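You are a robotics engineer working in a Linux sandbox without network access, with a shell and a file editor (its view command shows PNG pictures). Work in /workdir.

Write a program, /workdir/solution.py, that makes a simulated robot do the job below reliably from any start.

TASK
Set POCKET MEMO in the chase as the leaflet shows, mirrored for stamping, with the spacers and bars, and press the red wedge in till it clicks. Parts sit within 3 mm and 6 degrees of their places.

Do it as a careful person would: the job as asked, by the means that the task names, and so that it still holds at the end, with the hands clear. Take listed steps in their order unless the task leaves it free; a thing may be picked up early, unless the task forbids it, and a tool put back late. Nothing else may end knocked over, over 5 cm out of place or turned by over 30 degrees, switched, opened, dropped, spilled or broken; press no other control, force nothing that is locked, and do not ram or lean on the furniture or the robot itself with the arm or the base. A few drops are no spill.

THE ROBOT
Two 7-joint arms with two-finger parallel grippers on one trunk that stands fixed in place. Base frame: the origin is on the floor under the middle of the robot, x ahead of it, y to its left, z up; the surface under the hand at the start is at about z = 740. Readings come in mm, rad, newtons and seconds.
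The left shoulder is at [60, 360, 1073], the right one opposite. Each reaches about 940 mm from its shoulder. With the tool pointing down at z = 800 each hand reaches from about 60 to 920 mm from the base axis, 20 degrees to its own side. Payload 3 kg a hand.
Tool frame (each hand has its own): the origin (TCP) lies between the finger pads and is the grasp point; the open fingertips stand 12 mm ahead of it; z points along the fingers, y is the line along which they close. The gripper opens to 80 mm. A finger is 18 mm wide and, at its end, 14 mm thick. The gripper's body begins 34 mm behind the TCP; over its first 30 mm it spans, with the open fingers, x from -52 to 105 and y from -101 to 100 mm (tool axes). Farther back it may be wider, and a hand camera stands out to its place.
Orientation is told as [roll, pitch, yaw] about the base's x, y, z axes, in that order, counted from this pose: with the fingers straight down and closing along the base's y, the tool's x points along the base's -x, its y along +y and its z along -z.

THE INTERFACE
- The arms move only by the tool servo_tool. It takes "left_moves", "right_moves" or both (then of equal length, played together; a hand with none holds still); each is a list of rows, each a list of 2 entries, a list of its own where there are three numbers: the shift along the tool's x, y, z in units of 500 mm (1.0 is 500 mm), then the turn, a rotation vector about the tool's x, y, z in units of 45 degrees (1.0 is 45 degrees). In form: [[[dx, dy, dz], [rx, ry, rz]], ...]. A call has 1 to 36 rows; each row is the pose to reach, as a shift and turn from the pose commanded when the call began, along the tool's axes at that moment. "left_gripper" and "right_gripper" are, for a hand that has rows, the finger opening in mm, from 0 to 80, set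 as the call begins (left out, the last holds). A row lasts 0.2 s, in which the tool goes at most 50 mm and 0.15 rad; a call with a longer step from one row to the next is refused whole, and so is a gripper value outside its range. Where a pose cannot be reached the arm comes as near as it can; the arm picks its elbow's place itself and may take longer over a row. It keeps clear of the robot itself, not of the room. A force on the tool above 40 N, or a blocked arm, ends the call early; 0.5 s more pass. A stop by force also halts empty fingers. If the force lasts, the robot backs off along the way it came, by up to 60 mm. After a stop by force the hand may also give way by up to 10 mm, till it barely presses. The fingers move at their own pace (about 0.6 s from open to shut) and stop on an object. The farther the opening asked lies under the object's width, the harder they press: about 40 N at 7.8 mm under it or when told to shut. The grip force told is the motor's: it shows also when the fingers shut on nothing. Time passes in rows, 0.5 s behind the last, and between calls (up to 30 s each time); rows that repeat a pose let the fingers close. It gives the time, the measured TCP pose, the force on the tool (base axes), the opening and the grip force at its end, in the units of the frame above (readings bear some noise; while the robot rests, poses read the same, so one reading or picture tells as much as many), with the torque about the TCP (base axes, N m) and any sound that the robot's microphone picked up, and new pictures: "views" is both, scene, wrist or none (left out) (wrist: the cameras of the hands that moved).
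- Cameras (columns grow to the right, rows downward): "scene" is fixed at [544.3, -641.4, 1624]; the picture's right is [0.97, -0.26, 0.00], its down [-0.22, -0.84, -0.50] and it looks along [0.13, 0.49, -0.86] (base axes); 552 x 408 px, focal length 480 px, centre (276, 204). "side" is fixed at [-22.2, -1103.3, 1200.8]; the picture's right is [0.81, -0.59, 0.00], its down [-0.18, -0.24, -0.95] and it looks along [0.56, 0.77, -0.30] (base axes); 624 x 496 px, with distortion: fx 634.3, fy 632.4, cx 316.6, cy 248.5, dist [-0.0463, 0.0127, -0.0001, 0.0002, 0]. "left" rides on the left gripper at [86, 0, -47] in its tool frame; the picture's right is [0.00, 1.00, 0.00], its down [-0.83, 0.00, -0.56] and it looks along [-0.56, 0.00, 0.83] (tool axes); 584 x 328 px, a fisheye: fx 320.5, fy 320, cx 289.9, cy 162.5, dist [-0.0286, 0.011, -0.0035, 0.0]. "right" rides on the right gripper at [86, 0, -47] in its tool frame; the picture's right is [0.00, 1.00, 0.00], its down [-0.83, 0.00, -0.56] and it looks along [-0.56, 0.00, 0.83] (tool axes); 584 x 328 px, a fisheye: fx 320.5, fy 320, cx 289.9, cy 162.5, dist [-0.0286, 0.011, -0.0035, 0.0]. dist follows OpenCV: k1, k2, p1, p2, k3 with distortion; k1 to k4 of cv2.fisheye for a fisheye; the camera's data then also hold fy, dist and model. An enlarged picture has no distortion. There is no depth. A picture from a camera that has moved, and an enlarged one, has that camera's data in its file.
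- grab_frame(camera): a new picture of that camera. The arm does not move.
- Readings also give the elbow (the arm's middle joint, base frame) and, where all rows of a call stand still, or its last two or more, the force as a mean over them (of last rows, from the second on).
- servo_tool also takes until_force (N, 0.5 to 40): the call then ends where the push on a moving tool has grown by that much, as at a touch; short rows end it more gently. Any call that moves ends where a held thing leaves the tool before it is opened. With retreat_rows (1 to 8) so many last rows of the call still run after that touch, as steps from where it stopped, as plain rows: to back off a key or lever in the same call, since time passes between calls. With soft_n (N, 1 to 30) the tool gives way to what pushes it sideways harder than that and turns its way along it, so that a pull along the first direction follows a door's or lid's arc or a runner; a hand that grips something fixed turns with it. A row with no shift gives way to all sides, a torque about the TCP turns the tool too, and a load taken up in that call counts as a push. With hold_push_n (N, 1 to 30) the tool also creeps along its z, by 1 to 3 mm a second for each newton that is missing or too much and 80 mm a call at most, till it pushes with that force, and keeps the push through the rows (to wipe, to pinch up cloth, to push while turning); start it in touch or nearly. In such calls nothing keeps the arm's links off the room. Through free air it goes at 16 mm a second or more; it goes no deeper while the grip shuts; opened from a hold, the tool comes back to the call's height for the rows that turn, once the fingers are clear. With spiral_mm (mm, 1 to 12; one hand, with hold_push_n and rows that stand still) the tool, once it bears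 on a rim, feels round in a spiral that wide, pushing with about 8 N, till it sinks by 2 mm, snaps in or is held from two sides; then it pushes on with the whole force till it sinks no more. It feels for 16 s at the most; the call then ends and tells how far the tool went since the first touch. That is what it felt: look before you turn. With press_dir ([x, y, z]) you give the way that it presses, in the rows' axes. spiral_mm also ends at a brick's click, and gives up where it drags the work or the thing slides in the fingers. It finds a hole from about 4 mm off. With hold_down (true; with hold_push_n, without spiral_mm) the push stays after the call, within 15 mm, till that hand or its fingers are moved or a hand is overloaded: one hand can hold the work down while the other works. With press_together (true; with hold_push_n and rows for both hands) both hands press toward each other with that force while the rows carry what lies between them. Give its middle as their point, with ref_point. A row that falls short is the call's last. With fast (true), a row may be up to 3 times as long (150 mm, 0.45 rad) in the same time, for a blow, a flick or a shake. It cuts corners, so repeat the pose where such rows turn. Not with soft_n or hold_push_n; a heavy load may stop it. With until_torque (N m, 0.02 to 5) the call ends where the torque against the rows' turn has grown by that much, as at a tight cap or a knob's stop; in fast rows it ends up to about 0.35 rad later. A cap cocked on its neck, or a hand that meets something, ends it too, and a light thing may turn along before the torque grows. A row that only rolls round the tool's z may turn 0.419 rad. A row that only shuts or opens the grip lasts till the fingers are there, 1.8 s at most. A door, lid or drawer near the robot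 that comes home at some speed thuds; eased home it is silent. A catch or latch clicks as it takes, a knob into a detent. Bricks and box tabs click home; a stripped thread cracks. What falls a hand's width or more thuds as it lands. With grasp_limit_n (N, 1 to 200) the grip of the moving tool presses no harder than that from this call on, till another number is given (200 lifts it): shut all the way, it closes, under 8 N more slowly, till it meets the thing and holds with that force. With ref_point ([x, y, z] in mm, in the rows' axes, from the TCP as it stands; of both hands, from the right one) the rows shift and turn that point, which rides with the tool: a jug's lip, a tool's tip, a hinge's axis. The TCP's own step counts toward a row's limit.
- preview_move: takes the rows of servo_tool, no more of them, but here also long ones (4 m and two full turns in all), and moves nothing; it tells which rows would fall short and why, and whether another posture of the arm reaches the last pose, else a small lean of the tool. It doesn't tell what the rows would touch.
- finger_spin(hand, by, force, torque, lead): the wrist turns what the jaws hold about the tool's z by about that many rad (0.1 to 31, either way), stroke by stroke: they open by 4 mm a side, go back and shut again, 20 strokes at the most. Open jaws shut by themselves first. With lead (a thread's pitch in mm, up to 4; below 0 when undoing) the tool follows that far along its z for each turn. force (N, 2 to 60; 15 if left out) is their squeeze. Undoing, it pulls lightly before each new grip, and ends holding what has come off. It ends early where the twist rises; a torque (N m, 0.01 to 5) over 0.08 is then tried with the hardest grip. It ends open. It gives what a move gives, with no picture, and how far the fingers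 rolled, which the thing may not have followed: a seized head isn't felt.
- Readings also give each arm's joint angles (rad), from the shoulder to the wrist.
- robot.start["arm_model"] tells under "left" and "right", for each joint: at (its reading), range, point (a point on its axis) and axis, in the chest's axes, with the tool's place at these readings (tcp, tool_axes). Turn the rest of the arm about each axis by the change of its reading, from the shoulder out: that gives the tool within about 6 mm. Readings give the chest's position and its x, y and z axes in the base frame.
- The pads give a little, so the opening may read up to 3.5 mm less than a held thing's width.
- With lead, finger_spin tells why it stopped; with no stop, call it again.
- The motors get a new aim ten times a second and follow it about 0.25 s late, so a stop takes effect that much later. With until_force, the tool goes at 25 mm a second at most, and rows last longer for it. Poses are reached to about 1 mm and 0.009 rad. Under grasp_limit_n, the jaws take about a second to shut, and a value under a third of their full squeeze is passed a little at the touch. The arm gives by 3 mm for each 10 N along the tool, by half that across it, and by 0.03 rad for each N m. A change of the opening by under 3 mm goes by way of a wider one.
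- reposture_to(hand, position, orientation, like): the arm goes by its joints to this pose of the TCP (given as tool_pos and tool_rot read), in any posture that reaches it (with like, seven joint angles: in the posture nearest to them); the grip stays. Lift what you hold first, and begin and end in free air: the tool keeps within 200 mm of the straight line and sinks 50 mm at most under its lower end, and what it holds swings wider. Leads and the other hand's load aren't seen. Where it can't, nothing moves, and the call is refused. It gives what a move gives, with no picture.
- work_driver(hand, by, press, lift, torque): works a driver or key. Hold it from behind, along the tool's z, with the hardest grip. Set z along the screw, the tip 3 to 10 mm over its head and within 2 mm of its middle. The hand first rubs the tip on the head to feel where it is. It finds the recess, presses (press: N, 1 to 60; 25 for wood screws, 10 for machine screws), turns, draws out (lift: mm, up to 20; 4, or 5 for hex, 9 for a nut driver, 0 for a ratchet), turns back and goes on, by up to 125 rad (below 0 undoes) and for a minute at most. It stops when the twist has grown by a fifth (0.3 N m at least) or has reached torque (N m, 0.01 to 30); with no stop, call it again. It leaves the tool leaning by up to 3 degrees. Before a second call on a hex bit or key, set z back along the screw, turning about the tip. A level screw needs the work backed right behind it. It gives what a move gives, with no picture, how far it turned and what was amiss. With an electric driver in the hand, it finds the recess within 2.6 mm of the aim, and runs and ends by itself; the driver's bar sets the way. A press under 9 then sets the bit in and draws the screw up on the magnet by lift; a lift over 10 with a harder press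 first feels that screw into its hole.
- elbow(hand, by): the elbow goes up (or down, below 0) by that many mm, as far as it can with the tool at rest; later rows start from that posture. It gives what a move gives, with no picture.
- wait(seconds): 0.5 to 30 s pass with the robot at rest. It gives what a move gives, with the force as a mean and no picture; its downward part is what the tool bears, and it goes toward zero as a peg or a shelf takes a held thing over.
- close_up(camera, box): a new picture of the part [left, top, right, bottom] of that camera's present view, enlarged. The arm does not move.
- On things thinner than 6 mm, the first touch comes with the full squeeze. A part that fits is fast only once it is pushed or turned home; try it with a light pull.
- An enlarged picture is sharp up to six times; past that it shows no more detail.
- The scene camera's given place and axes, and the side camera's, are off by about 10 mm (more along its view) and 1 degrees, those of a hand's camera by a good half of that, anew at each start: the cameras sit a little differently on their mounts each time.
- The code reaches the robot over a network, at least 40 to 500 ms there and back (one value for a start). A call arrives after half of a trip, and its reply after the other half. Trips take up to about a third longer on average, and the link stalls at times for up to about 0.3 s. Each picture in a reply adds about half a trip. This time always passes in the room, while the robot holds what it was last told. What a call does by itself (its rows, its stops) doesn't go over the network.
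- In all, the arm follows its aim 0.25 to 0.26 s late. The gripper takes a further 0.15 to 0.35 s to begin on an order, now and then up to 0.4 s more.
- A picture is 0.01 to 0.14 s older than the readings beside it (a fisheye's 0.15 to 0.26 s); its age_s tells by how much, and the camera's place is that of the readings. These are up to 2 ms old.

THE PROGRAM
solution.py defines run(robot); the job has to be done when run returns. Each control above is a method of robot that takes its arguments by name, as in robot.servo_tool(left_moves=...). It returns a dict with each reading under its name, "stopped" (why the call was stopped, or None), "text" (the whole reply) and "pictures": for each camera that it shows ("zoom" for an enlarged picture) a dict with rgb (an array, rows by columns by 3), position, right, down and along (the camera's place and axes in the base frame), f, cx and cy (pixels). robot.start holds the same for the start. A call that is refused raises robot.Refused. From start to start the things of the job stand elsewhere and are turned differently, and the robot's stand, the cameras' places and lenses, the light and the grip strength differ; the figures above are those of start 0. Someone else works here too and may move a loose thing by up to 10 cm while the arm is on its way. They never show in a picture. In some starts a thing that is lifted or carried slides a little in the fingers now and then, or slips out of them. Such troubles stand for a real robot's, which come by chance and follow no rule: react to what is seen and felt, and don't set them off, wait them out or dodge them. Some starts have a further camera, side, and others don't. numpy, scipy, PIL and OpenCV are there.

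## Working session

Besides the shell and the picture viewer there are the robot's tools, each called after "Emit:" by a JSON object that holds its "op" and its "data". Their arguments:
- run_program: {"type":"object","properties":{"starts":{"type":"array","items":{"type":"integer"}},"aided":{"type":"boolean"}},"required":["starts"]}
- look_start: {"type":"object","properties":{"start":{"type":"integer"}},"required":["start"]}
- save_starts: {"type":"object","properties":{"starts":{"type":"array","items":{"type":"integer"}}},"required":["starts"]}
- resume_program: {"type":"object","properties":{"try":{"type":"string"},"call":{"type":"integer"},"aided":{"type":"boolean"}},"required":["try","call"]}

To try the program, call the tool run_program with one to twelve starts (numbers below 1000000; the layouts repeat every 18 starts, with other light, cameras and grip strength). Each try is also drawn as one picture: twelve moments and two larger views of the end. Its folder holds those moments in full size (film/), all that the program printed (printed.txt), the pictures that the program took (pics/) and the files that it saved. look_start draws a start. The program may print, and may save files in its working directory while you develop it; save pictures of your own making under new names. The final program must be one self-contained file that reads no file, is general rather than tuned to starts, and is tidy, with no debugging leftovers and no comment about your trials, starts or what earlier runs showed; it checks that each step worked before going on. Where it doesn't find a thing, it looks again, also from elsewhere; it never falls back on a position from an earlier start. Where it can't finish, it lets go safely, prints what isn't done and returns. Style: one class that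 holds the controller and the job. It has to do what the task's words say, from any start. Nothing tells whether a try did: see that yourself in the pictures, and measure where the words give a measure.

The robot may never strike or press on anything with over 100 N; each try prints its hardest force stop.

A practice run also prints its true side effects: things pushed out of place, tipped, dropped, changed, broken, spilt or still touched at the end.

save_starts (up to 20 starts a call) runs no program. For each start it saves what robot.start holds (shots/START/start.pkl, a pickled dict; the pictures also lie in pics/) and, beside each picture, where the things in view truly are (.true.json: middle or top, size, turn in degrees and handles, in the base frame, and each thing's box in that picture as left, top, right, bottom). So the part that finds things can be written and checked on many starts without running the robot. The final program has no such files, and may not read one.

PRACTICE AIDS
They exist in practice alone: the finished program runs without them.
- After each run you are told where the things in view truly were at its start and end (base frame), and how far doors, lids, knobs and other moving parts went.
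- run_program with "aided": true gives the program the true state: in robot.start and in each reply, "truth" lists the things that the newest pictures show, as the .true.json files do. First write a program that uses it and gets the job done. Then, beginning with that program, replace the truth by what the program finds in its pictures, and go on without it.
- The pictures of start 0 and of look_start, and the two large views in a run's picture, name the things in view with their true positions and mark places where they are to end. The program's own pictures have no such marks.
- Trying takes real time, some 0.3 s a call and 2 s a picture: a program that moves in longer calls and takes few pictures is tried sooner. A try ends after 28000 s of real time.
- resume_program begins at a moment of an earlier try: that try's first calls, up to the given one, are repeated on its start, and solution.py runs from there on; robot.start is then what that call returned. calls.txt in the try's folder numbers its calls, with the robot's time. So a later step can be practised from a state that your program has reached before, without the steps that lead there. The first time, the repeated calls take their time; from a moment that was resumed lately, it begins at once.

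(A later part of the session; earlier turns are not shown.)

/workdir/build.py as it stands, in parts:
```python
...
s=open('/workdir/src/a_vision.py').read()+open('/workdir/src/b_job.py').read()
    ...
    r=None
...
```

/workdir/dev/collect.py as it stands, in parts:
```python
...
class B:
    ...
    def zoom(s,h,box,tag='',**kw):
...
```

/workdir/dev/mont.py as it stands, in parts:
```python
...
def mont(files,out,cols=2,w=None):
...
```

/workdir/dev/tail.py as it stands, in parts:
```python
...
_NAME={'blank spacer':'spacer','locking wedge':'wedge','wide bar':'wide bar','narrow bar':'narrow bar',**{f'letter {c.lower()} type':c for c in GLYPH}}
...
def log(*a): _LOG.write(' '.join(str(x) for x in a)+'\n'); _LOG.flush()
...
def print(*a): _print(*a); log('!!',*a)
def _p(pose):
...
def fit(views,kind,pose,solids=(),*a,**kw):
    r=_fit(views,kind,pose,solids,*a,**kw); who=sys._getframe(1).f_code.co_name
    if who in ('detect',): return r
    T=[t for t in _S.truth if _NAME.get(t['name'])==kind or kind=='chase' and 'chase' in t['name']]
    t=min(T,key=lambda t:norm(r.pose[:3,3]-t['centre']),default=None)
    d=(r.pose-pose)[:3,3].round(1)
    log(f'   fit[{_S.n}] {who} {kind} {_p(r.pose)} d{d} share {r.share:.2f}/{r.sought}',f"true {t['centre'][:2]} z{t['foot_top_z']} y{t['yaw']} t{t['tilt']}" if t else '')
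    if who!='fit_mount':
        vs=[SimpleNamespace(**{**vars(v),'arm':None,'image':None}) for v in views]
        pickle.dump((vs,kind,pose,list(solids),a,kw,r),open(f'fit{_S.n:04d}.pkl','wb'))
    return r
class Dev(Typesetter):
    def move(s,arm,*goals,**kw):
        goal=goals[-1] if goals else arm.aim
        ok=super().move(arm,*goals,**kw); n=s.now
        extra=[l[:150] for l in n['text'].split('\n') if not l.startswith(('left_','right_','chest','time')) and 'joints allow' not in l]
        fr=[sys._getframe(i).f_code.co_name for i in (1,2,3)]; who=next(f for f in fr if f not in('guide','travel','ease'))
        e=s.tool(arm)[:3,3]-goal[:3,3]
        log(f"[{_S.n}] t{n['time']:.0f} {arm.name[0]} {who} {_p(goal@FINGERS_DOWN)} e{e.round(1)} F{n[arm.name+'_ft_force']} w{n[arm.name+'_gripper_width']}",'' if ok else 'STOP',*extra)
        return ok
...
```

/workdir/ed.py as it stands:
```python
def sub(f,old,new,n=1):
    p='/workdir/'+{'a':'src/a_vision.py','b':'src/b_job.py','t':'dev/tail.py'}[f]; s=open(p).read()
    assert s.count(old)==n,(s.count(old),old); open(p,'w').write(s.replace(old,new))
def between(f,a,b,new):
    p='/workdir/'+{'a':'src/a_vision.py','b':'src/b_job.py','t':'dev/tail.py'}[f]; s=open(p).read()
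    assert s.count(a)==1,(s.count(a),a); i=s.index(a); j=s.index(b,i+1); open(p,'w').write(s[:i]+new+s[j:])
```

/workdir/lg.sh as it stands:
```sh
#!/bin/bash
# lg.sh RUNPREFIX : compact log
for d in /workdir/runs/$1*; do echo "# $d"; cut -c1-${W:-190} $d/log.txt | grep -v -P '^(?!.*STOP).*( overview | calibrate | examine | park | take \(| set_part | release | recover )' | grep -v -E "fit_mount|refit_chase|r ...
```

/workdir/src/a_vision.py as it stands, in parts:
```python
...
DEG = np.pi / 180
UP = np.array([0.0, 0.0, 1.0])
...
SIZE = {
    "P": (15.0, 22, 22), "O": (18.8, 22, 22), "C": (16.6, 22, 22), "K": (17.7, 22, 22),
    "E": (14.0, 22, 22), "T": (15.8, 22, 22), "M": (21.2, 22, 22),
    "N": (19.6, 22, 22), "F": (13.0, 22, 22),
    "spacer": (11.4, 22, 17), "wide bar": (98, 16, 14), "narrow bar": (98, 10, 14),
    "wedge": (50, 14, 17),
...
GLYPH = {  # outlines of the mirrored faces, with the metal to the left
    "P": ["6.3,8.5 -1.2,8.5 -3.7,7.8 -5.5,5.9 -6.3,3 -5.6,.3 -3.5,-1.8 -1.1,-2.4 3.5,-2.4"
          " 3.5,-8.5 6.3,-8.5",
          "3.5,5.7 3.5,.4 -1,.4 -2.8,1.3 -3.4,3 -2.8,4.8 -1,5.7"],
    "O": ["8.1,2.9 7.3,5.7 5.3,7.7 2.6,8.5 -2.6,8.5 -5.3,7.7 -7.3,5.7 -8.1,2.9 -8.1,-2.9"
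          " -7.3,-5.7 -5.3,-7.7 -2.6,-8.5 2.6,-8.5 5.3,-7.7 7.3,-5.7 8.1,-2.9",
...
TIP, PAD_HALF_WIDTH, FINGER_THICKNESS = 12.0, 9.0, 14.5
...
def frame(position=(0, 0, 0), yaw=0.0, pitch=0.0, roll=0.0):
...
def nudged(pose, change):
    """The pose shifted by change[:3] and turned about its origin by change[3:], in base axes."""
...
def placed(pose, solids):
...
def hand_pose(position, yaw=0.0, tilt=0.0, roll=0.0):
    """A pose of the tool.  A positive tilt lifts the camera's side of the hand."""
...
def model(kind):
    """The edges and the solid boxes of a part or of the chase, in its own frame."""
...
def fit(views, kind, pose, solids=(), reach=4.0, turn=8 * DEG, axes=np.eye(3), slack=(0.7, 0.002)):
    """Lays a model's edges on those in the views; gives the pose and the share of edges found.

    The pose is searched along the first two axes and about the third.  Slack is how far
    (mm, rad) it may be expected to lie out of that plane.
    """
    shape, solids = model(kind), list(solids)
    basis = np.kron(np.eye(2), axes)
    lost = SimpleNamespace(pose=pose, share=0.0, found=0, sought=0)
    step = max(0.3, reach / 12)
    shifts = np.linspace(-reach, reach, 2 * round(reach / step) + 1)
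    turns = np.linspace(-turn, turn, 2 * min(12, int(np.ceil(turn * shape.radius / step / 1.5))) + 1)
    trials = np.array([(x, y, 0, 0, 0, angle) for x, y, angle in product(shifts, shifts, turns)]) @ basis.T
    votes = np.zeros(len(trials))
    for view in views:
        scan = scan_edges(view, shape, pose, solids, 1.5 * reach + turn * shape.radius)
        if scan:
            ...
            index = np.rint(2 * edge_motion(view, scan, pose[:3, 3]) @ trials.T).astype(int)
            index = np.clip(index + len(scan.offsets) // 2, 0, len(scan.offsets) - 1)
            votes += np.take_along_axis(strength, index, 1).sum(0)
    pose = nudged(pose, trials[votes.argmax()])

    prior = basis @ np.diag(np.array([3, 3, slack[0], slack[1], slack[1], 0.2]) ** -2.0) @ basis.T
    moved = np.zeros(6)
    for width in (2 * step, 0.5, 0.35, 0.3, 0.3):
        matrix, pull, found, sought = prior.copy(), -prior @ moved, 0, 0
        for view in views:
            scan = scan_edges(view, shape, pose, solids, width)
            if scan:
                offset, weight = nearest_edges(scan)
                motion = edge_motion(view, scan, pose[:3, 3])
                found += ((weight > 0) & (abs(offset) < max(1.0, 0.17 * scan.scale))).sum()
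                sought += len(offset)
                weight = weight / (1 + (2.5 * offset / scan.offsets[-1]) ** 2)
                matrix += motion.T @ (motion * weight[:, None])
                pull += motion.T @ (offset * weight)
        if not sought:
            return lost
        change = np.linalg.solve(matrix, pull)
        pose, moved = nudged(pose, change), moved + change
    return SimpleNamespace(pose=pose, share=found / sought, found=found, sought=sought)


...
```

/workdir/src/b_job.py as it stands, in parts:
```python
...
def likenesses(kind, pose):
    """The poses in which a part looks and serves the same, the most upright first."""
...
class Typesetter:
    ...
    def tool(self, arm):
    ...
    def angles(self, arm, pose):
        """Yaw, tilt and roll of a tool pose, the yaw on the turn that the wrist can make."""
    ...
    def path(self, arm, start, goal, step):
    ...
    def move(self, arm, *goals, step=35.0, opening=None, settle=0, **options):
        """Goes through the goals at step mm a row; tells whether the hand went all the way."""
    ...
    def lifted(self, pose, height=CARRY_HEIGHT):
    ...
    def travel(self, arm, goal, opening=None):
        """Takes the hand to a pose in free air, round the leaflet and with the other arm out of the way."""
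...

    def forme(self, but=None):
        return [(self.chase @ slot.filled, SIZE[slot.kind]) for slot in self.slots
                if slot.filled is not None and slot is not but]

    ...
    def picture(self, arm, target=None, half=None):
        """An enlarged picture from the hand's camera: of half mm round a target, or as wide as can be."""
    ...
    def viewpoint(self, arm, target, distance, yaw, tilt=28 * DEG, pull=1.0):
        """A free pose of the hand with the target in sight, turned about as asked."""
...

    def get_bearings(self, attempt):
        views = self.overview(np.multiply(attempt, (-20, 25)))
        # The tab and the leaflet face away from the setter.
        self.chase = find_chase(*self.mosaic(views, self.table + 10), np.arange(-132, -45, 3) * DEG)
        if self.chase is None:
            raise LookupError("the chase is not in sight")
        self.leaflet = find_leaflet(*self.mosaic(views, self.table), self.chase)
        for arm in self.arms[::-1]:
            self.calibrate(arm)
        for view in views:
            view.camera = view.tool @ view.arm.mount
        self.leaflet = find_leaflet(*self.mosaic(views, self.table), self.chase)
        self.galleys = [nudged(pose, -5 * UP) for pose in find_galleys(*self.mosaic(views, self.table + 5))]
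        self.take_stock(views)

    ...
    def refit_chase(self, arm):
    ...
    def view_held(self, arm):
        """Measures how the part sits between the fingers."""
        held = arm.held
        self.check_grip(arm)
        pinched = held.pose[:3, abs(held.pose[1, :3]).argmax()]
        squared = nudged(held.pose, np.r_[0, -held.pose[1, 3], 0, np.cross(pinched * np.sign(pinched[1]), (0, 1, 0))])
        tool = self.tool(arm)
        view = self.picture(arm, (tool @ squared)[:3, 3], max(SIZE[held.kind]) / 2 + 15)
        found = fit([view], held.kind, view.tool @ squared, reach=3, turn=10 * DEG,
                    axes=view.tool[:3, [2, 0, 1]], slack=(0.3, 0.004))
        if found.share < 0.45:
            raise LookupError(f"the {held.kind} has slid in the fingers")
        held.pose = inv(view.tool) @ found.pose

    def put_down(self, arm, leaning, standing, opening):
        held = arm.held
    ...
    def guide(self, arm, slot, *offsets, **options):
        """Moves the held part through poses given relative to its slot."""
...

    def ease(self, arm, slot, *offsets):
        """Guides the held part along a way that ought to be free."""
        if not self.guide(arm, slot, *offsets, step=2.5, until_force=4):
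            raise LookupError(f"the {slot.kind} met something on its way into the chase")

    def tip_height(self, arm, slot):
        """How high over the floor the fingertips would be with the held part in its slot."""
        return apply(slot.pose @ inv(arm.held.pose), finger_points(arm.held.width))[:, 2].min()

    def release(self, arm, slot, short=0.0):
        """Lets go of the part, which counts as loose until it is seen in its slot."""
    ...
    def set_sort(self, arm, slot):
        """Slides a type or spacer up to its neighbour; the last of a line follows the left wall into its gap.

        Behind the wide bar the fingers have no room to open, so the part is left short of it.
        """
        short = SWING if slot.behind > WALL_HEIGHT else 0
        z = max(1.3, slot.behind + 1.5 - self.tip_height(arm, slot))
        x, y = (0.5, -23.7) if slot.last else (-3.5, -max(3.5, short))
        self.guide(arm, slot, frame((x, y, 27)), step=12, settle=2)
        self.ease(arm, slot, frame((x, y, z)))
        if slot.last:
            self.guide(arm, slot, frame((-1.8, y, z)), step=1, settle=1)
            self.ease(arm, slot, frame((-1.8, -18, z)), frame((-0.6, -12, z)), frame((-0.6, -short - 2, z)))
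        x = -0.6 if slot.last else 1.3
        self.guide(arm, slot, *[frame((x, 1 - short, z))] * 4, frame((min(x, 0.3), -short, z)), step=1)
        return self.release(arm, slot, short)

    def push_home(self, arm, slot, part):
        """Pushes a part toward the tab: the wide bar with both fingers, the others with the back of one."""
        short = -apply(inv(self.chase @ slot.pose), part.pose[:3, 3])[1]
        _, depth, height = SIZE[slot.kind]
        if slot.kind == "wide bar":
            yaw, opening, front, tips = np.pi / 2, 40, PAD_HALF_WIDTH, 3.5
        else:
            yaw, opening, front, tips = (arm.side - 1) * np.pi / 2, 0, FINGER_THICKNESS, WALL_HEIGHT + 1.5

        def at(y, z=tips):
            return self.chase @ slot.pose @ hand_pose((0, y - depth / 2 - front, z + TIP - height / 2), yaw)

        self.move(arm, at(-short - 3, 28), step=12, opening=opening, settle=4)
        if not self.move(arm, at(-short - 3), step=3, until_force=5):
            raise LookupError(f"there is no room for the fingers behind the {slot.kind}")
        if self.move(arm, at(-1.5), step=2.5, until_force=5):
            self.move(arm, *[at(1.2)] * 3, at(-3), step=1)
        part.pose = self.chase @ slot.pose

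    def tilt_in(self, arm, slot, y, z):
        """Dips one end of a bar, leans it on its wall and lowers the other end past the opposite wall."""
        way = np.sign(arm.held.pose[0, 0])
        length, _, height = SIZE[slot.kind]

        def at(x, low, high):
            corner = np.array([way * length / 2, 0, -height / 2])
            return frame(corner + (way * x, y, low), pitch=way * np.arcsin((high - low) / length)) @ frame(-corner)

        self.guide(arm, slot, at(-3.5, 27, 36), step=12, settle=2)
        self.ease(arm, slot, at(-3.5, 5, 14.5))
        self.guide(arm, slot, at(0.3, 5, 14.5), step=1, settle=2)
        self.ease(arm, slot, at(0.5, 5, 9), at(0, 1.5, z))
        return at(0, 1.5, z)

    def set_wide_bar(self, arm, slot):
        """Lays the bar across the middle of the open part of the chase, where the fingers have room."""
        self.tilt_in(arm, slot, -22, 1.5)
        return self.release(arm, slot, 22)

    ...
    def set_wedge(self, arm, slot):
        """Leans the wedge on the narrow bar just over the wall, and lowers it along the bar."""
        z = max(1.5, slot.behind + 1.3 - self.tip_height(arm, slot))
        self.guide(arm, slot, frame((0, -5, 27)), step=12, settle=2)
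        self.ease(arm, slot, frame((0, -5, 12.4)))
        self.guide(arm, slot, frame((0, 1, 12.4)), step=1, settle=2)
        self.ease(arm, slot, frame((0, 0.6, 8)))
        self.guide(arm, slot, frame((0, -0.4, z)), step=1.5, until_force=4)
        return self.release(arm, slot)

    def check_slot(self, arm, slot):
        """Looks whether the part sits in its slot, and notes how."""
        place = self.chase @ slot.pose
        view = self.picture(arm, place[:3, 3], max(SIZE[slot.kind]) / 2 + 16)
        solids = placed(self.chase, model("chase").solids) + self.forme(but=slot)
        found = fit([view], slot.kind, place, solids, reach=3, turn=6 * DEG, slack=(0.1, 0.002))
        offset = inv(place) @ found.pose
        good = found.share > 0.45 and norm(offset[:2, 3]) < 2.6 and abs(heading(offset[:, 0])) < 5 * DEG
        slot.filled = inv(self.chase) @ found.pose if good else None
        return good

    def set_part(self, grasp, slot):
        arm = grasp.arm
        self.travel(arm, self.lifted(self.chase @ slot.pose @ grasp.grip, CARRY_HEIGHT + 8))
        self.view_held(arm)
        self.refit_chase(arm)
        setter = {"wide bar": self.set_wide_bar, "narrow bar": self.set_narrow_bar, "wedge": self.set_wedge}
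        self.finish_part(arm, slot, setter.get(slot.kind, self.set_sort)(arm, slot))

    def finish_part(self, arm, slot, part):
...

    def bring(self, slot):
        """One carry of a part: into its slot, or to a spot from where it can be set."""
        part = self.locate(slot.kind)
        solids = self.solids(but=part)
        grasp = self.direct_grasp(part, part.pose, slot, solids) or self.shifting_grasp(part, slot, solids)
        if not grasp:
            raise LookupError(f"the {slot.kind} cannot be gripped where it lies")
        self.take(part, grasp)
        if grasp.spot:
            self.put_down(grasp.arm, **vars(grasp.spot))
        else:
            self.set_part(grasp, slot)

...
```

```bash
cd /workdir && ls runs | tail -22; W=170 ./lg.sh 019 | head -90; cat dev/load.py dev/mont.py
```

```text
007_start8
008_start18
008_start19
008_start20
008_start21
008_start22
008_start23
008_start24
008_start26
008_start28
008_start29
009_start0
010_start0
011_start20
012_start20
013_start20
014_start20
015_start20
016_start20
017_start20
018_start20
019_start20
# /workdir/runs/019_start20
=== BRING spacer at call 237
   fit[245] take spacer (770.9 -146.8 748.7 y-143.9 p0.1 r-0.1) d[-0.3 -0.3 -0. ] share 0.94/32 true [771.0, -147.0] z[740.0, 757.0] y-144.0 t0
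   fit[250] view_held spacer (614.5 -20.7 801.3 y-89.8 p-1.1 r0.3) d[ 0.   1.7 -0.9] share 0.95/22 true [615.0, -22.0] z[793.0, 811.0] y-90.0 t1
[252] t463 r set_sort (605.1 -21.4 799.0 y89.9 p-0.9 r0.1) e[ 1.3  0.1 -0. ] F[1.1, -0.5, -0.5] w20.6 
[253] t466 r set_sort (605.1 -21.4 775.4 y89.9 p-0.9 r0.1) e[ 0.5  0.4 -0.6] F[-0.2, 0.6, -0.9] w20.6 
[254] t468 r set_sort (605.1 -25.2 775.4 y89.9 p-0.9 r0.1) e[ 0.2  0.9 -0.3] F[0.5, 2.7, -0.8] w20.6 
[257] t474 r push_home (576.6 -23.3 787.7 y90.0 p0.0 r0.0) e[-0.2  0.1  0.1] F[-0.1, -0.7, 0.5] w0.2 
[258] t475 r push_home (576.6 -23.3 772.2 y90.0 p0.0 r0.0) e[ 0.7 -0.1 -0.5] F[-1.0, 0.5, 0.9] w0.2 
[259] t477 r push_home (587.1 -23.3 772.2 y90.0 p0.0 r0.0) e[-4.5 -0.4 -0.6] F[-0.3, 0.3, 0.4] w0.2 STOP touch@4
[260] t479 r finish_part (620.7 50.2 851.1 y89.7 p14.0 r0.0) e[-1.2  0.1 -0.3] F[-0.4, 0.4, -0.5] w0.2 
[260] t479 r finish_part (620.4 50.2 851.0 y89.7 p14.0 r-0.0) e[-0.9  0.1 -0.2] F[-0.4, 0.4, -0.5] w0.2 
   fit[262] check_slot spacer (613.1 -23.2 756.2 y-89.9 p-0.0 r-0.0) d[-1.1  0.5  0. ] share 0.78/18 true [608.0, -23.0] z[748.0, 765.0] y-90.0 t0
   SLOT spacer (-0.5 -1.1 0.0 y-0.1 p-0.0 r-0.0)
=== BRING M at call 262
[277] t508 l set_sort (605.4 -6.5 800.4 y-90.2 p-1.0 r0.3) e[-0.6 -0.   1.9] F[-0.3, 0.8, -1.4] w21.5 
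[278] t510 l set_sort (605.4 -6.5 775.4 y-90.2 p-1.0 r0.3) e[-0.5 -0.5 14.8] F[-0.1, -0.8, -1.1] w21.5 STOP touch@7
!! Trying again: the M met something on its way into the chase.
[280] t514 l put_down (631.2 258.1 810.2 y-140.5 p-1.0 r0.3) e[-3.6  0.2  0.6] F[0.4, 0.5, -0.9] w21.5 
[281] t516 l put_down (631.2 258.1 778.5 y-140.5 p-1.0 r0.3) e[-1.3 -0.5  0.4] F[0.0, -0.7, -1.8] w21.5 
[282] t518 l put_down (631.2 258.1 767.0 y-140.5 p-1.0 r0.3) e[0.6 0.1 3.3] F[0.4, 0.0, 0.4] w21.5 STOP touch@10
[283] t520 l put_down (631.8 258.2 770.3 y-140.6 p-1.0 r0.2) e[1.  0.7 0.1] F[0.1, 0.0, -0.3] w30.4 
[284] t522 l put_down (631.8 258.2 810.2 y-140.6 p-1.0 r0.2) e[1.1 0.5 1. ] F[0.1, 0.0, 0.3] w30.4 
=== BRING M at call 284
[298] t542 l set_sort (604.9 -1.0 804.3 y-89.8 p-1.5 r0.1) e[1.1 1.  1.8] F[0.4, -0.7, -0.8] w20.8 
[299] t545 l set_sort (604.9 -1.0 778.6 y-89.8 p-1.5 r0.1) e[0.  0.9 0. ] F[0.0, -0.3, -0.7] w20.8 
[300] t547 l set_sort (604.9 -4.8 778.6 y-89.8 p-1.5 r0.1) e[-0.8 -0.5  0. ] F[-0.3, 1.4, -0.3] w20.8 
[303] t552 l push_home (576.8 -7.6 787.7 y-89.8 p0.0 r0.0) e[-2.   0.1  0.9] F[0.6, -0.5, -0.3] w0.1 
[304] t554 l push_home (576.8 -7.6 772.2 y-89.8 p0.0 r0.0) e[ 0.3 -0.6 -0.1] F[-0.3, -0.8, 0.1] w0.1 
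[305] t555 l push_home (587.3 -7.6 772.2 y-89.8 p0.0 r0.0) e[-6.7  0.1 -0.9] F[0.6, -0.1, -0.6] w0.1 STOP touch@4
[306] t557 l finish_part (620.8 -9.6 851.1 y-89.8 p14.0 r0.0) e[-3.2 -0.3  0.3] F[0.4, -1.0, 0.3] w0.1 
[306] t557 l finish_part (619.8 -9.7 851.2 y-89.8 p14.0 r0.0) e[-2.2 -0.2  0.2] F[0.4, -1.0, 0.3] w0.1 
   SLOT M (-0.1 -1.4 -0.0 y0.8 p0.0 r-0.0)
=== BRING E at call 308
[319] t577 l put_down (512.5 -0.5 810.2 y-121.3 p0.4 r0.1) e[-1.4  1.8  0.3] F[0.0, 0.4, -1.3] w21.4 
[320] t578 l put_down (512.5 -0.5 771.7 y-121.3 p0.4 r0.1) e[1.8 0.5 1.1] F[-0.8, -0.3, -0.3] w21.4 
[321] t581 l put_down (512.5 -0.5 760.2 y-121.3 p0.4 r0.1) e[1.8 0.5 2. ] F[0.0, -0.6, -0.6] w21.4 
[322] t582 l put_down (512.5 -0.5 760.2 y-121.3 p0.4 r0.1) e[1.7 0.5 2.1] F[-0.2, 0.4, -1.5] w36.6 
[323] t584 l put_down (512.5 -0.5 810.2 y-121.3 p0.4 r0.1) e[ 2.  -0.3  0.5] F[-0.7, 0.5, -0.7] w36.6 
=== BRING E at call 324
[338] t612 l set_sort (605.0 17.0 801.1 y-89.9 p2.2 r0.1) e[0.8 0.2 0.3] F[0.9, -0.3, -0.1] w21.3 
[339] t614 l set_sort (605.0 17.0 775.6 y-89.9 p2.2 r0.1) e[-0.6 -0.1 -0.4] F[0.8, -0.3, -0.1] w21.3 
[340] t617 l set_sort (605.0 13.2 775.6 y-89.9 p2.2 r0.1) e[ 0.7  0.8 -0.5] F[-0.6, 2.1, -0.1] w21.3 
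[343] t622 l push_home (576.9 9.8 787.7 y-89.9 p0.0 r0.0) e[ 0.6 -0.2  0.8] F[0.1, 0.0, -0.3] w0.1 
[344] t624 l push_home (576.9 9.8 772.2 y-89.9 p0.0 r0.0) e[-1.1 -0.  -0.9] F[-1.6, -0.5, 1.5] w0.1 
[345] t625 l push_home (587.4 9.9 772.2 y-89.9 p0.0 r0.0) e[-9.8  0.2 -0.8] F[0.3, 0.6, 0.1] w0.1 STOP touch@2
[346] t627 l finish_part (621.0 -9.8 851.1 y-89.8 p14.0 r0.0) e[ 0.8 -0.5 -2.8] F[-0.2, -0.5, -0.7] w0.1 
[346] t627 l finish_part (621.2 -10.0 850.3 y-89.8 p14.0 r0.0) e[ 0.6 -0.3 -2. ] F[-0.2, -0.5, -0.7] w0.1 
   SLOT E (-0.2 -1.5 -0.0 y0.1 p-0.1 r-0.0)
=== BRING M at call 348
[362] t649 l set_sort (605.3 32.0 802.7 y-89.9 p0.1 r0.1) e[1.  0.4 1.4] F[0.2, 0.1, -1.5] w21.6 
[363] t651 l set_sort (605.3 32.0 777.0 y-89.9 p0.1 r0.1) e[-0.7 -0.2 -1.4] F[-0.3, -0.5, -0.5] w21.6 
[364] t654 l set_sort (605.3 28.2 777.0 y-89.9 p0.1 r0.1) e[-0.5 -0.1 -0.3] F[-0.7, -0.1, -0.5] w21.6 
[367] t659 l push_home (577.1 27.3 787.7 y-89.9 p0.0 r0.0) e[-0.2  1.1 -0.2] F[0.4, -0.2, -0.2] w0.0 
[368] t661 l push_home (577.1 27.3 772.2 y-89.9 p0.0 r0.0) e[-0.   0.1 -0.5] F[0.0, 0.3, 1.0] w0.0 
[369] t662 l push_home (587.6 27.3 772.2 y-89.9 p0.0 r0.0) e[-0.9 -0.6 -0.2] F[0.3, -0.3, 0.7] w0.0 
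[370] t665 l push_home (586.1 27.3 772.2 y-89.9 p0.0 r0.0) e[-1.2 -1.4 -0.6] F[-0.5, -0.2, -0.8] w0.0 
[371] t667 l finish_part (621.2 -10.0 851.1 y-89.9 p14.0 r-0.0) e[-1.2 -1.  -0.4] F[0.4, -0.3, 0.5] w0.0 
[371] t667 l finish_part (620.8 -10.3 851.0 y-89.9 p14.0 r-0.0) e[-0.8 -0.7 -0.3] F[0.4, -0.3, 0.5] w0.0 
   SLOT M (-0.0 -0.1 -0.0 y-0.4 p-0.1 r0.0)
=== BRING O at call 373
!! Trying again: the O has moved.
=== BRING O at call 383
STOCK N:0.90@704,215 F:0.87@594,-120 O:0.84@312,-221 wedge:0.81@710,-401 spacer:0.68@712,77 narrow bar:0.65@839,-210 spacer:0.53@1077,476
FIX ['(651.3 -173.7 740.2 y-1.0 p0.0 r0.0)', '(649.1 216.4 740.2 y-1.0 p0.0 r0.0)'] (813.8 122.6 740.2 y-98.5 p0.0 r0.0)
[433] t795 l set_sort (605.5 53.0 799.4 y-90.4 p-0.9 r0.1) e[-1.2 -0.7  0.3] F[-0.2, 0.8, -0.5] w21.4 
[434] t796 l set_sort (605.5 53.0 775.3 y-90.4 p-0.9 r0.1) e[-0.4 -0.7 19.8] F[-0.4, 0.3, -0.7] w21.4 STOP touch@3
!! Trying again: the O met something on its way into the chase.
[436] t802 l put_down (311.4 -218.4 810.2 y-47.5 p-0.6 r-0.2) e[-1.8  1.8  1.7] F[0.4, 0.2, -0.4] w21.4 
[437] t803 l put_down (311.4 -218.4 775.2 y-47.5 p-0.6 r-0.2) e[-1.1  0.   0.1] F[-0.2, 0.4, -1.0] w21.4 
[438] t806 l put_down (311.4 -218.4 763.7 y-47.5 p-0.6 r-0.2) e[-0.8  1.5  1.9] F[-0.2, -0.5, 0.2] w21.4 STOP touch@10
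[439] t808 l put_down (310.6 -216.9 765.6 y-47.9 p-1.1 r-0.4) e[0.1 0.  0. ] F[0.3, 0.5, 0.5] w30.4 
[440] t810 l put_down (310.6 -216.9 810.2 y-47.9 p-1.1 r-0.4) e[ 0.6 -0.5 -0.4] F[0.2, 0.4, -0.6] w30.4 
=== BRING O at call 440
[456] t841 l set_sort (605.2 52.3 801.2 y-90.1 p0.1 r0.1) e[-0.9  1.2  0.8] F[0.3, -0.2, -0.9] w21.6 
[457] t843 l set_sort (605.2 52.3 775.5 y-90.1 p0.1 r0.1) e[0.1 1.5 0.5] F[0.5, -0.5, -1.3] w21.6 
[458] t846 l set_sort (605.2 48.5 775.5 y-90.1 p0.1 r0.1) e[0.2 2.3 0.6] F[0.4, -0.1, -0.7] w21.6 
[461] t851 l push_home (577.0 47.8 787.7 y-90.1 p0.0 r0.0) e[0.9 0.9 0.3] F[0.6, 0.2, 0.0] w0.0 
[462] t853 l push_home (577.0 47.8 772.2 y-90.1 p0.0 r0.0) e[-0.7  1.4  0.6] F[-1.2, -0.9, 0.2] w0.0 
[463] t855 l push_home (587.5 47.8 772.2 y-90.1 p0.0 r0.0) e[-0.4  0.3  0.8] F[-0.2, -0.1, 1.0] w0.0 
[464] t857 l push_home (586.0 47.8 772.2 y-90.1 p0.0 r0.0) e[0.6 0.7 0.7] F[-0.1, 0.8, -0.1] w0.0 
[465] t859 l finish_part (620.9 -9.6 851.1 y-90.1 p14.0 r-0.0) e[0.9 3.7 0.4] F[-1.5, 0.1, 0.5] w0.0 
[465] t859 l finish_part (621.2 -8.5 851.2 y-90.1 p14.0 r-0.0) e[0.6 2.6 0.3] F[-1.5, 0.1, 0.5] w0.0 
   SLOT O (-1.1 -0.0 -0.0 y-0.1 p-0.0 r0.0)
=== BRING spacer at call 467
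   fit[474] take spacer (713.2 77.1 747.1 y9.8 p-0.1 r-0.0) d[ 0.1  0.4 -0. ] share 0.97/32 true [713.0, 77.0] z[740.0, 757.0] y10.0 t0
   fit[479] view_held spacer (613.0 59.6 803.6 y-89.6 p0.8 r0.1) d[ 0.4 -1.3  0.1] share 0.93/27 true [613.0, 61.0] z[797.0, 814.0] y-89.0 t1
[481] t885 l set_sort (590.5 72.5 797.6 y-90.4 p-0.5 r-0.3) e[-1.7  0.1 -0.3] F[-0.1, -0.4, 0.4] w21.2 
[482] t887 l set_sort (590.5 72.5 775.4 y-90.4 p-0.5 r-0.3) e[-1.6 -1.1  0. ] F[-0.2, -1.6, -0.3] w21.2 
[483] t889 l set_sort (590.6 74.8 775.4 y-90.4 p-0.5 r-0.3) e[-1.4 -2.9  0.1] F[1.4, -5.1, -0.6] w21.2 
import sys,pickle,glob,time; sys.path.insert(0,'/workdir/src'); sys.path.insert(0,'/workdir/dev')
from a_vision import *
from mont import mont
np.set_printoptions(suppress=True,linewidth=200,precision=3)
M0=np.eye(4); M0[:3,:3]=Rotation.from_matrix(np.array([[0,1,0],[-.8261,0,-.5635],[-.5635,0,.8261]]).T).as_matrix(); M0[:3,3]=[86,0,-47]
def mkview(d,mount=M0):
    pic=d['pic']; tool=np.eye(4); tool[:3,3]=d['pose'][0]
    tool[:3,:3]=Rotation.from_matrix(np.array([pic['right'],pic['down'],pic['along']]).T).as_matrix()@M0[:3,:3].T
    return SimpleNamespace(hand=d['hand'],tool=tool,camera=tool@mount,focal=pic['f'],centre=np.array([pic['cx'],pic['cy']]),rgb=pic['rgb'],
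        image=cv2.GaussianBlur(pic['rgb'].astype(np.float32),(0,0),0.8),fingers=placed(tool,finger_solids(d['w'])))
def draw(view,items,solids=[]):
    im=np.clip(view.image[:,:,::-1]*1.2,0,255).astype(np.uint8).copy()
    for kind,pose in items:
        s=scan_edges(view,model(kind),pose,list(solids),.3)
        if s:
            o,w=nearest_edges(s)
            for p,oo,ww in zip(s.pixels,o,w): cv2.circle(im,tuple(np.round(p*16).astype(int)),28,(0,255,0) if ww>0 and abs(oo)<max(1,.17*s.scale) else (0,0,255),-1,cv2.LINE_AA,4)
    return im
import json
NAME={'blank spacer':'spacer','locking wedge':'wedge','wide bar':'wide bar','narrow bar':'narrow bar',**{f'letter {c.lower()} type':c for c in GLYPH}}
def jview(f,w=80):
    j=json.load(open(f)); j['rgb']=cv2.imread(f[:-4]+'png')[:,:,::-1].copy()
    R=Rotation.from_matrix(np.array([j['right'],j['down'],j['along']]).T).as_matrix()@M0[:3,:3].T
    return mkview(dict(pic=j,pose=(np.array(j['position'])-R@M0[:3,3],R),hand='',w=w))
def truth(start):
    T=[]
    for f in glob.glob(f'/workdir/shots/{start%18}/pics/*.true.json'):
        for t in json.load(open(f))['things']:
            if not any(t['name']==u['name'] and norm(np.subtract(t['centre'],u['centre']))<8 for u in T): T.append(t)
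    return T
RUNS=sorted(glob.glob('/workdir/runs/00[78]_*'))
def survey(run): return [jview(f) for f in sorted(glob.glob(run+'/pics/*zoom.json'))[:8]]
import sys,cv2,numpy as np
def mont(files,out,cols=2,w=None):
    ims=[cv2.imread(f) if isinstance(f,str) else f for f in files]
    if w: ims=[cv2.resize(i,(w,int(i.shape[0]*w/i.shape[1])),interpolation=cv2.INTER_AREA) for i in ims]
    W=max(i.shape[1] for i in ims)
    rows=[]
    for k in range(0,len(ims),cols):
        g=ims[k:k+cols]; H=max(i.shape[0] for i in g)
        r=np.zeros((H,W*cols,3),np.uint8)
        for j,i in enumerate(g): r[:i.shape[0],j*W:j*W+i.shape[1]]=i
        rows.append(r)
    cv2.imwrite(out,np.vstack(rows))
if __name__=='__main__':
    mont(sys.argv[3:],'/workdir/pics/m.png',int(sys.argv[1]),int(sys.argv[2]) or None)
```

View /workdir/start0/pics/000_scene.png

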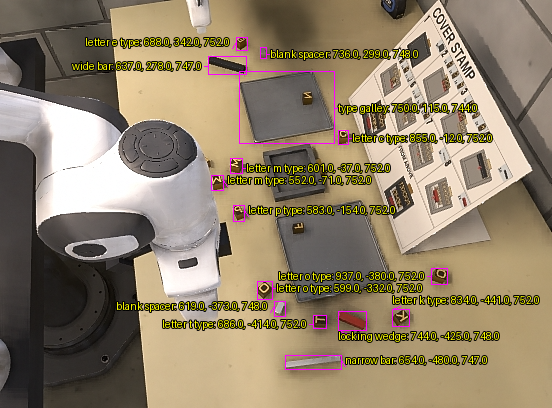

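```bash
cd /workdir && grep -E "view_held|check_slot| take [A-Za-z ]+\(.*share" runs/019_start20/log.txt | cut -c1-175; grep -E "view_held" runs/012_start20/log.txt | cut -c1-175; ls runs/019_start20/pics | head -8; head -5 runs/019_start20/calls.txt; tail -3 runs/019_start20/calls.txt
```

```text
   fit[245] take spacer (770.9 -146.8 748.7 y-143.9 p0.1 r-0.1) d[-0.3 -0.3 -0. ] share 0.94/32 true [771.0, -147.0] z[740.0, 757.0] y-144.0 t0
   fit[250] view_held spacer (614.5 -20.7 801.3 y-89.8 p-1.1 r0.3) d[ 0.   1.7 -0.9] share 0.95/22 true [615.0, -22.0] z[793.0, 811.0] y-90.0 t1
   fit[262] check_slot spacer (613.1 -23.2 756.2 y-89.9 p-0.0 r-0.0) d[-1.1  0.5  0. ] share 0.78/18 true [608.0, -23.0] z[748.0, 765.0] y-90.0 t0
   fit[270] take M (633.1 259.5 753.7 y-140.4 p-0.0 r0.1) d[-0.6 -0.6  0. ] share 0.85/65 true [634.0, 260.0] z[744.0, 767.0] y-140.0 t0
   fit[275] view_held M (612.4 -3.7 805.8 y-90.2 p0.8 r-0.2) d[0.1 3.  1.8] share 0.80/65 true [612.0, -6.0] z[794.0, 817.0] y-91.0 t0
   fit[291] take M (632.8 258.8 754.6 y-140.9 p0.2 r-0.2) d[ 0.1  0.1 -0. ] share 0.83/65 true [632.0, 259.0] z[744.0, 767.0] y-141.0 t0
   fit[296] view_held M (618.4 -9.9 801.8 y-89.9 p1.5 r-0.1) d[ 0.4 -1.  -2.7] share 0.84/58 true [618.0, -9.0] z[792.0, 816.0] y-90.0 t2
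   fit[308] check_slot M (612.8 -7.3 758.6 y-89.1 p0.0 r-0.0) d[-1.4  0.1 -0. ] share 0.55/65 true [606.0, -7.0] z[748.0, 771.0] y-90.0 t0
   fit[315] take E (623.3 103.0 750.5 y88.5 p0.1 r0.1) d[ 0.3 -0.3 -0. ] share 0.79/61 true [623.0, 103.0] z[740.0, 763.0] y89.0 t0
   fit[331] take E (513.8 -0.2 750.7 y58.6 p0.0 r0.2) d[-0.6  0.  -0. ] share 0.89/61 true [514.0, 0.0] z[740.0, 763.0] y59.0 t0
   fit[336] view_held E (615.3 8.4 804.3 y-89.5 p-1.9 r-0.2) d[0.3 0.  0.2] share 0.83/54 true [615.0, 8.0] z[793.0, 817.0] y-90.0 t0
   fit[348] check_slot E (612.9 10.5 758.6 y-89.7 p-0.1 r-0.0) d[-1.5  0.2 -0. ] share 0.49/61 true [606.0, 10.0] z[748.0, 771.0] y-90.0 t0
   fit[355] take M (590.1 197.8 754.4 y-170.9 p-0.1 r0.2) d[ 0.3 -0.5 -0. ] share 0.82/65 true [590.0, 198.0] z[744.0, 767.0] y-171.0 t0
   fit[360] view_held M (614.3 25.6 802.2 y-90.1 p0.1 r-0.3) d[ 0.3 -0.7 -0.1] share 0.91/65 true [614.0, 26.0] z[792.0, 816.0] y-90.0 t1
   fit[373] check_slot M (614.3 27.8 758.7 y-90.2 p-0.1 r0.0) d[-0.1  0.  -0. ] share 0.72/61 true [614.0, 28.0] z[748.0, 771.0] y-90.0 t0
   fit[382] take O (400.5 -187.1 752.0 y-41.0 p0.1 r-0.0) d[-0.3  2.5 -0. ] share 0.08/63 true [313.0, -220.0] z[740.0, 763.0] y-48.0 t0
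   fit[426] take O (312.3 -219.3 751.5 y-47.5 p0.3 r-0.3) d[-0.3  0.9 -0. ] share 0.63/63 true [313.0, -220.0] z[740.0, 763.0] y-48.0 t0
   fit[431] view_held O (613.2 49.0 803.6 y-89.6 p1.2 r-0.2) d[0.1 1.7 0.6] share 0.62/63 true [613.0, 46.0] z[792.0, 815.0] y-89.0 t0
   fit[449] take O (313.7 -219.5 751.0 y-48.3 p0.2 r-0.3) d[-0.3  0.6 -0. ] share 0.78/63 true [314.0, -220.0] z[740.0, 763.0] y-48.0 t0
   fit[454] view_held O (613.1 50.8 803.5 y-89.8 p0.3 r-0.4) d[0.3 0.2 0.3] share 0.78/63 true [613.0, 50.0] z[792.0, 816.0] y-90.0 t0
   fit[467] check_slot O (614.3 49.0 758.7 y-90.0 p-0.0 r0.0) d[-0.   1.1 -0. ] share 0.81/48 true [614.0, 49.0] z[748.0, 771.0] y-90.0 t0
   fit[474] take spacer (713.2 77.1 747.1 y9.8 p-0.1 r-0.0) d[ 0.1  0.4 -0. ] share 0.97/32 true [713.0, 77.0] z[740.0, 757.0] y10.0 t0
   fit[479] view_held spacer (613.0 59.6 803.6 y-89.6 p0.8 r0.1) d[ 0.4 -1.3  0.1] share 0.93/27 true [613.0, 61.0] z[797.0, 814.0] y-89.0 t1
   fit[494] check_slot spacer (614.3 64.6 756.1 y-90.0 p0.0 r0.0) d[-0.1  0.7 -0. ] share 1.00/12 true [614.0, 64.0] z[748.0, 765.0] y-90.0 t0
   fit[502] take narrow bar (842.3 -207.5 748.2 y48.7 p-0.0 r-0.0) d[-0.2 -0.5 -0. ] share 0.94/35 true [842.0, -208.0] z[740.0, 754.0] y-131.0 t0
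   fit[518] take narrow bar (468.7 -0.2 747.2 y50.0 p-0.0 r-0.2) d[ 0.8  1.3 -0. ] share 0.95/21 true [468.0, -1.0] z[740.0, 754.0] y-130.0 t0
   fit[523] view_held narrow bar (600.3 22.4 804.4 y-90.0 p-0.2 r0.1) d[ 0.1  1.9 -0.7] share 0.95/21 true [600.0, 22.0] z[798.0, 812.0] y90.0 t1
   fit[75] view_held P (652.1 -22.5 800.4 y-90.3 p0.8 r-0.1) d[ 0.   0.4 -0.2] share 0.77/61 true [652.0, -23.0] z[789.0, 812.0] y-90.0 t0
   fit[96] view_held O (651.8 -4.0 802.9 y-90.0 p1.0 r-0.0) d[-0.  -0.   0.6] share 0.87/63 true [652.0, -4.0] z[792.0, 815.0] y90.0 t0
   fit[118] view_held C (649.4 12.7 803.9 y-90.3 p-0.6 r0.1) d[ 0.4 -0.1  0.4] share 0.88/52 true [649.0, 13.0] z[793.0, 817.0] y-90.0 t0
   fit[139] view_held K (652.9 29.3 802.0 y-89.8 p-0.5 r0.1) d[ 0.3 -0.5 -2. ] share 0.72/50 true [653.0, 30.0] z[791.0, 815.0] y-90.0 t1
   fit[160] view_held E (652.9 46.8 804.3 y-90.0 p-2.2 r0.2) d[0.3 1.3 1.5] share 0.69/54 true [653.0, 46.0] z[793.0, 816.0] y-90.0 t0
   fit[198] view_held T (651.7 60.1 801.6 y-89.6 p0.1 r-0.1) d[-0.1  0.3 -0.2] share 0.90/49 true [652.0, 60.0] z[792.0, 815.0] y-89.0 t0
   fit[222] view_held wide bar (630.9 18.2 810.8 y-90.4 p-2.2 r0.1) d[ 0.2 -0.5  0.4] share 0.79/24 true [631.0, 19.0] z[804.0, 819.0] y-90.0 t0
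275_zoom.json
275_zoom.png
278_zoom.json
278_zoom.png
279_zoom.json
279_zoom.png
281_zoom.json
281_zoom.png
1 3.0 s servo_tool
2 5.9 s servo_tool
3 6.0 s close_up
4 8.2 s servo_tool
5 8.3 s close_up
544 1005.1 s close_up
545 1006.3 s servo_tool
546 1009.9 s servo_tool
```

```bash
cd /workdir && ls runs/019_start20/pics/*.png | wc -l; grep -c close_up runs/019_start20/calls.txt; python3 - <<'E'
import glob,sys
sys.path.insert(0,'dev')
from mont import mont
calls=[l.split() for l in open('runs/019_start20/calls.txt')]
cu=[int(c[0]) for c in calls if c[3]=='close_up' and int(c[0])>237]
fs=sorted(glob.glob('runs/019_start20/pics/*zoom.png'))
print(len(cu),len(fs)); d=dict(zip(cu,fs)); print(list(d.items())[:3])
mont([d[261],d[262],d[493],d[494]],'pics/m.png',2,450)
E
```

```text
101
188
100 101
[(240, 'runs/019_start20/pics/275_zoom.png'), (241, 'runs/019_start20/pics/278_zoom.png'), (243, 'runs/019_start20/pics/279_zoom.png')]
```

View /workdir/pics/m.png

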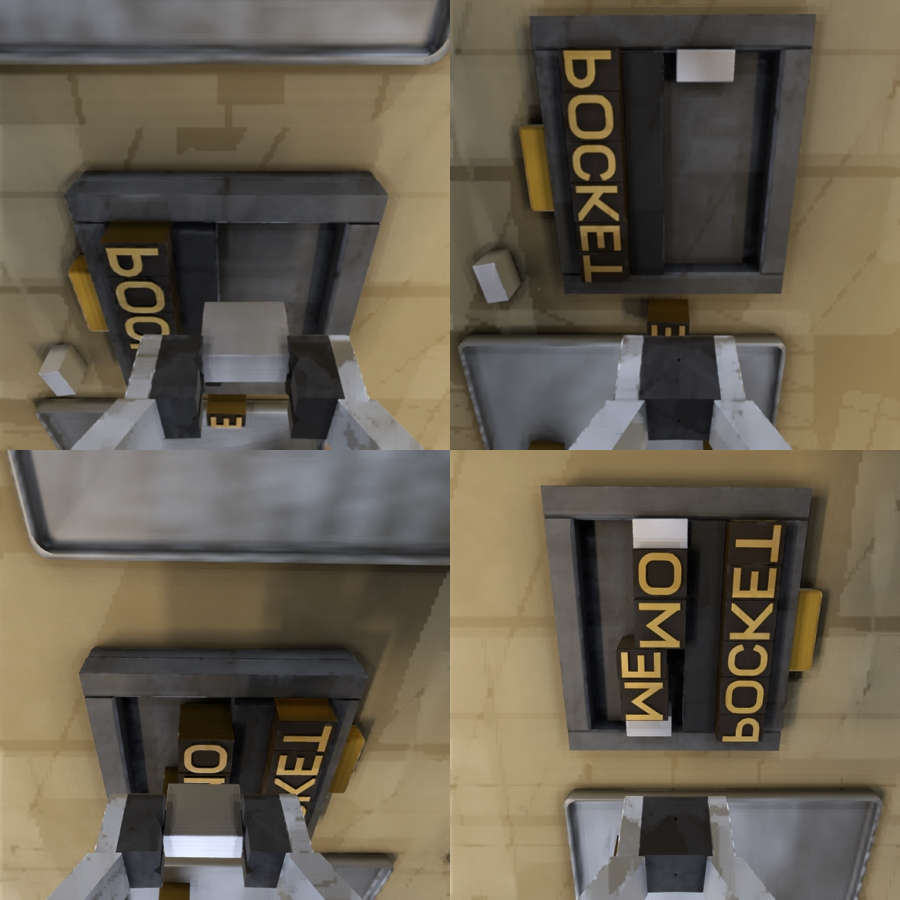

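```bash
cd /workdir && python3 - <<'E'
from ed import *
sub('b','''        held.pose = inv(view.tool) @ found.pose

    def put_down''','''        # One view tells little about distance, so the part is mostly taken to have kept its place along the pads.
        seen = inv(view.tool) @ found.pose
        sight = seen[:3, 3] - arm.mount[:3, 3]
        held.pose = nudged(seen, sight * 0.75 * np.clip(squared[0, 3] - seen[0, 3], -3, 3) / sight[0])

    def put_down''')
between('b','    def ease(self, arm, slot, *offsets):','    def tip_height','''    def offset(self, slot, pose):
        """A pose of a part, relative to its slot."""
        offsets = likenesses(slot.kind, inv(self.chase @ slot.pose) @ pose)
        return max(offsets, key=np.trace)

    def ease(self, arm, slot, *offsets):
        """Guides the held part along a way that ought to be free but for its very end."""
        if not self.guide(arm, slot, *offsets, step=2.5, until_force=4):
            missing = (offsets[-1] - self.offset(slot, self.tool(arm) @ arm.held.pose))[:3, 3]
            if norm(missing) > 3:
                raise LookupError(f"the {slot.kind} met something on its way into the chase")
            arm.held.pose = arm.held.pose @ frame((missing[2] - 0.5) * UP)

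    def feel(self, arm, slot, contact, way):
        """Moves the held part one way until it touches, as it should at contact, and learns from that how it sits."""
        way = np.array(way, float)
        if self.guide(arm, slot, nudged(contact, 4.5 * way), step=0.7, until_force=2.5):
            raise LookupError(f"the {slot.kind} found nothing to rest against")
        missing = (contact - self.offset(slot, self.tool(arm) @ arm.held.pose))[:3, 3] @ way
        if abs(missing) > 3.5:
            raise LookupError(f"the {slot.kind} came to rest too early")
        arm.held.pose = arm.held.pose @ frame(missing * way)

''')
between('b','        x, y = (0.5, -23.7)','    def push_home','''        x, y = (4, -23.7) if slot.last else (-6, -max(3.5, short))
        self.guide(arm, slot, frame((x, y, 27)), step=12, settle=2)
        self.ease(arm, slot, frame((x, y, z)))
        if slot.last:
            self.feel(arm, slot, frame((-1.05, y, z)), (-1, 0, 0))
            self.ease(arm, slot, frame((-1.6, -22, z)), frame((-1.6, -18, z)), frame((-0.6, -12, z)),
                      frame((-0.6, -short - 2, z)))
        else:
            self.feel(arm, slot, frame((0, y, z)), (1, 0, 0))
        x = -0.6 if slot.last else 0.5
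        self.guide(arm, slot, *[frame((x, 1 - short, z))] * 3, frame((x, -short, z)), step=1)
        return self.release(arm, slot, short)

''')
between('b','    def push_home','    def tilt_in','''    def push_home(self, arm, slot, part):
        """Pushes a part toward the tab: the wide bar with both fingers, the others with the back of one."""
        aside, ahead = self.offset(slot, part.pose)[:2, 3]
        _, depth, height = SIZE[slot.kind]
        if slot.kind == "wide bar":
            yaw, opening, front, tips = np.pi / 2, 40, PAD_HALF_WIDTH, 3.5
        else:
            yaw, opening, front, tips = (arm.side - 1) * np.pi / 2, 0, FINGER_THICKNESS, min(14, height - 1.3)

        def at(y, z=tips):
            return self.chase @ slot.pose @ hand_pose((aside, y - depth / 2 - front, z + TIP - height / 2), yaw)

        self.travel(arm, self.lifted(at(ahead - 3.5), 50), opening)
        if not self.move(arm, at(ahead - 3.5), step=3, until_force=5):
            raise LookupError(f"there is no room for the fingers behind the {slot.kind}")
        self.move(arm, at(2), step=1, until_force=3.5)
        self.move(arm, nudged(arm.aim, -3 * self.chase[:3, 1]), step=2)
        part.pose = self.chase @ slot.pose @ frame((aside, -3, 0))

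''')
between('b','        self.guide(arm, slot, at(-3.5, 27, 36)','    def set_wide_bar','''        self.guide(arm, slot, at(-5, 27, 36), step=12, settle=2)
        self.ease(arm, slot, at(-5, 5, 14.5))
        self.feel(arm, slot, at(-0.1, 5, 14.5), (way, 0, 0))
        self.ease(arm, slot, at(0.7, 5, 12), at(0.7, 5, 9), at(0, 1.5, z))
        return at(0, 1.5, z)

''')
sub('b','''        self.guide(arm, slot, frame((0, 1, 12.4)), step=1, settle=2)
''','''        self.feel(arm, slot, frame((0, 0, 12.4)), (0, 1, 0))
''')
between('b','    def check_slot','    def set_part','''    def check_slot(self, arm, slot, part):
        """Looks where a part lies that was left at its slot."""
        self.travel(arm, self.viewpoint(arm, self.chase[:3, 3], 175, self.angles(arm, arm.aim)[0], 14 * DEG), 80)
        self.refit_chase(arm)
        view = self.picture(arm, part.pose[:3, 3], max(SIZE[slot.kind]) / 2 + 20)
        solids = placed(self.chase, model("chase").solids) + self.forme()
        fits = [fit([view], slot.kind, pose, solids, reach, 6 * DEG, slack=(0.1, 0.002))
                for pose, reach in ((self.chase @ slot.pose, 2.5), (part.pose, 8))]
        found = max(fits, key=lambda found: found.strength)
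        if found.share < (0.6 if slot.kind in GLYPH else 0.45):
            raise LookupError(f"the {slot.kind} is not where it was left")
        part.pose = found.pose

    def at_slot(self, slot, part, short=1.8):
        """Whether a part lies in its slot, or no more than that short of it."""
        offset = self.offset(slot, part.pose)
        turn = Rotation.from_matrix(offset[:3, :3]).magnitude()
        return abs(offset[0, 3]) < 2.5 and -short < offset[1, 3] < 2 and offset[2, 3] < 2 and turn < (3 + short) * DEG

    def seat(self, arm, slot, part):
        """Pushes a part that lies short of its slot home, and checks that it is there."""
        if not self.at_slot(slot, part):
            self.push_home(arm, slot, part)
        self.check_slot(arm, slot, part)
        if not self.at_slot(slot, part):
            raise LookupError(f"the {slot.kind} does not sit in its place")
        slot.filled = inv(self.chase) @ part.pose
        self.parts = [other for other in self.parts if other is not part]

''')
between('b','        self.finish_part(arm, slot, setter','    def bring','''        self.seat(arm, slot, setter.get(slot.kind, self.set_sort)(arm, slot))

''')
sub('b','''        solids = self.solids(but=part)
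        grasp = self.direct''','''        if self.at_slot(slot, part, short=25 if slot.kind == "wide bar" else 13):
            return self.seat(min(self.arms, key=lambda arm: arm.resting), slot, part)
        solids = self.solids(but=part)
        grasp = self.direct''')
sub('b','''    def forme(self, but=None):
        return [(self.chase @ slot.filled, SIZE[slot.kind]) for slot in self.slots
                if slot.filled is not None and slot is not but]''','''    def forme(self):
        return [(self.chase @ slot.filled, SIZE[slot.kind]) for slot in self.slots if slot.filled is not None]''')
sub('a','lost = SimpleNamespace(pose=pose, share=0.0, found=0, sought=0)','lost = SimpleNamespace(pose=pose, share=0.0, strength=0.0, sought=0)')
sub('a','matrix, pull, found, sought = prior.copy(), -prior @ moved, 0, 0','matrix, pull, found = prior.copy(), -prior @ moved, []')
sub('a','''                found += ((weight > 0) & (abs(offset) < max(1.0, 0.17 * scan.scale))).sum()
                sought += len(offset)
''','''                found += list(weight * (abs(offset) < max(1.0, 0.17 * scan.scale)))
''')
sub('a','        if not sought:\n','        if not found:\n')
sub('a','return SimpleNamespace(pose=pose, share=found / sought, found=found, sought=sought)','return SimpleNamespace(pose=pose, share=np.mean(np.sign(found)), strength=np.mean(found), sought=len(found))')
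sub('t',"share {r.share:.2f}/{r.sought}'","share {r.share:.2f}/{r.strength:.2f}/{r.sought}'")
between('t','    def check_slot','    def get_bearings','''    def check_slot(s,arm,slot,part):
        super().check_slot(arm,slot,part)
        T=[t for t in _S.truth if _NAME.get(t['name'])==slot.kind]; t=min(T,key=lambda t:norm(part.pose[:3,3]-t['centre']),default=None)
        log('   SLOT',slot.kind,_p(s.offset(slot,part.pose)),t and ('vs true',(part.pose[:2,3]-t['centre'][:2]).round(1).tolist(),t['yaw'],t['tilt'],t['foot_top_z']))
    def feel(s,arm,slot,c,way):
        b=arm.held.pose.copy(); super().feel(arm,slot,c,way); log('   FELT',(inv(b)@arm.held.pose)[:3,3].round(1))
''')
sub('t',"not in('guide','travel','ease')","not in('guide','travel','ease','move')")
E
python3 build.py --resume 019_start20 237
```

```text
(no output)
```

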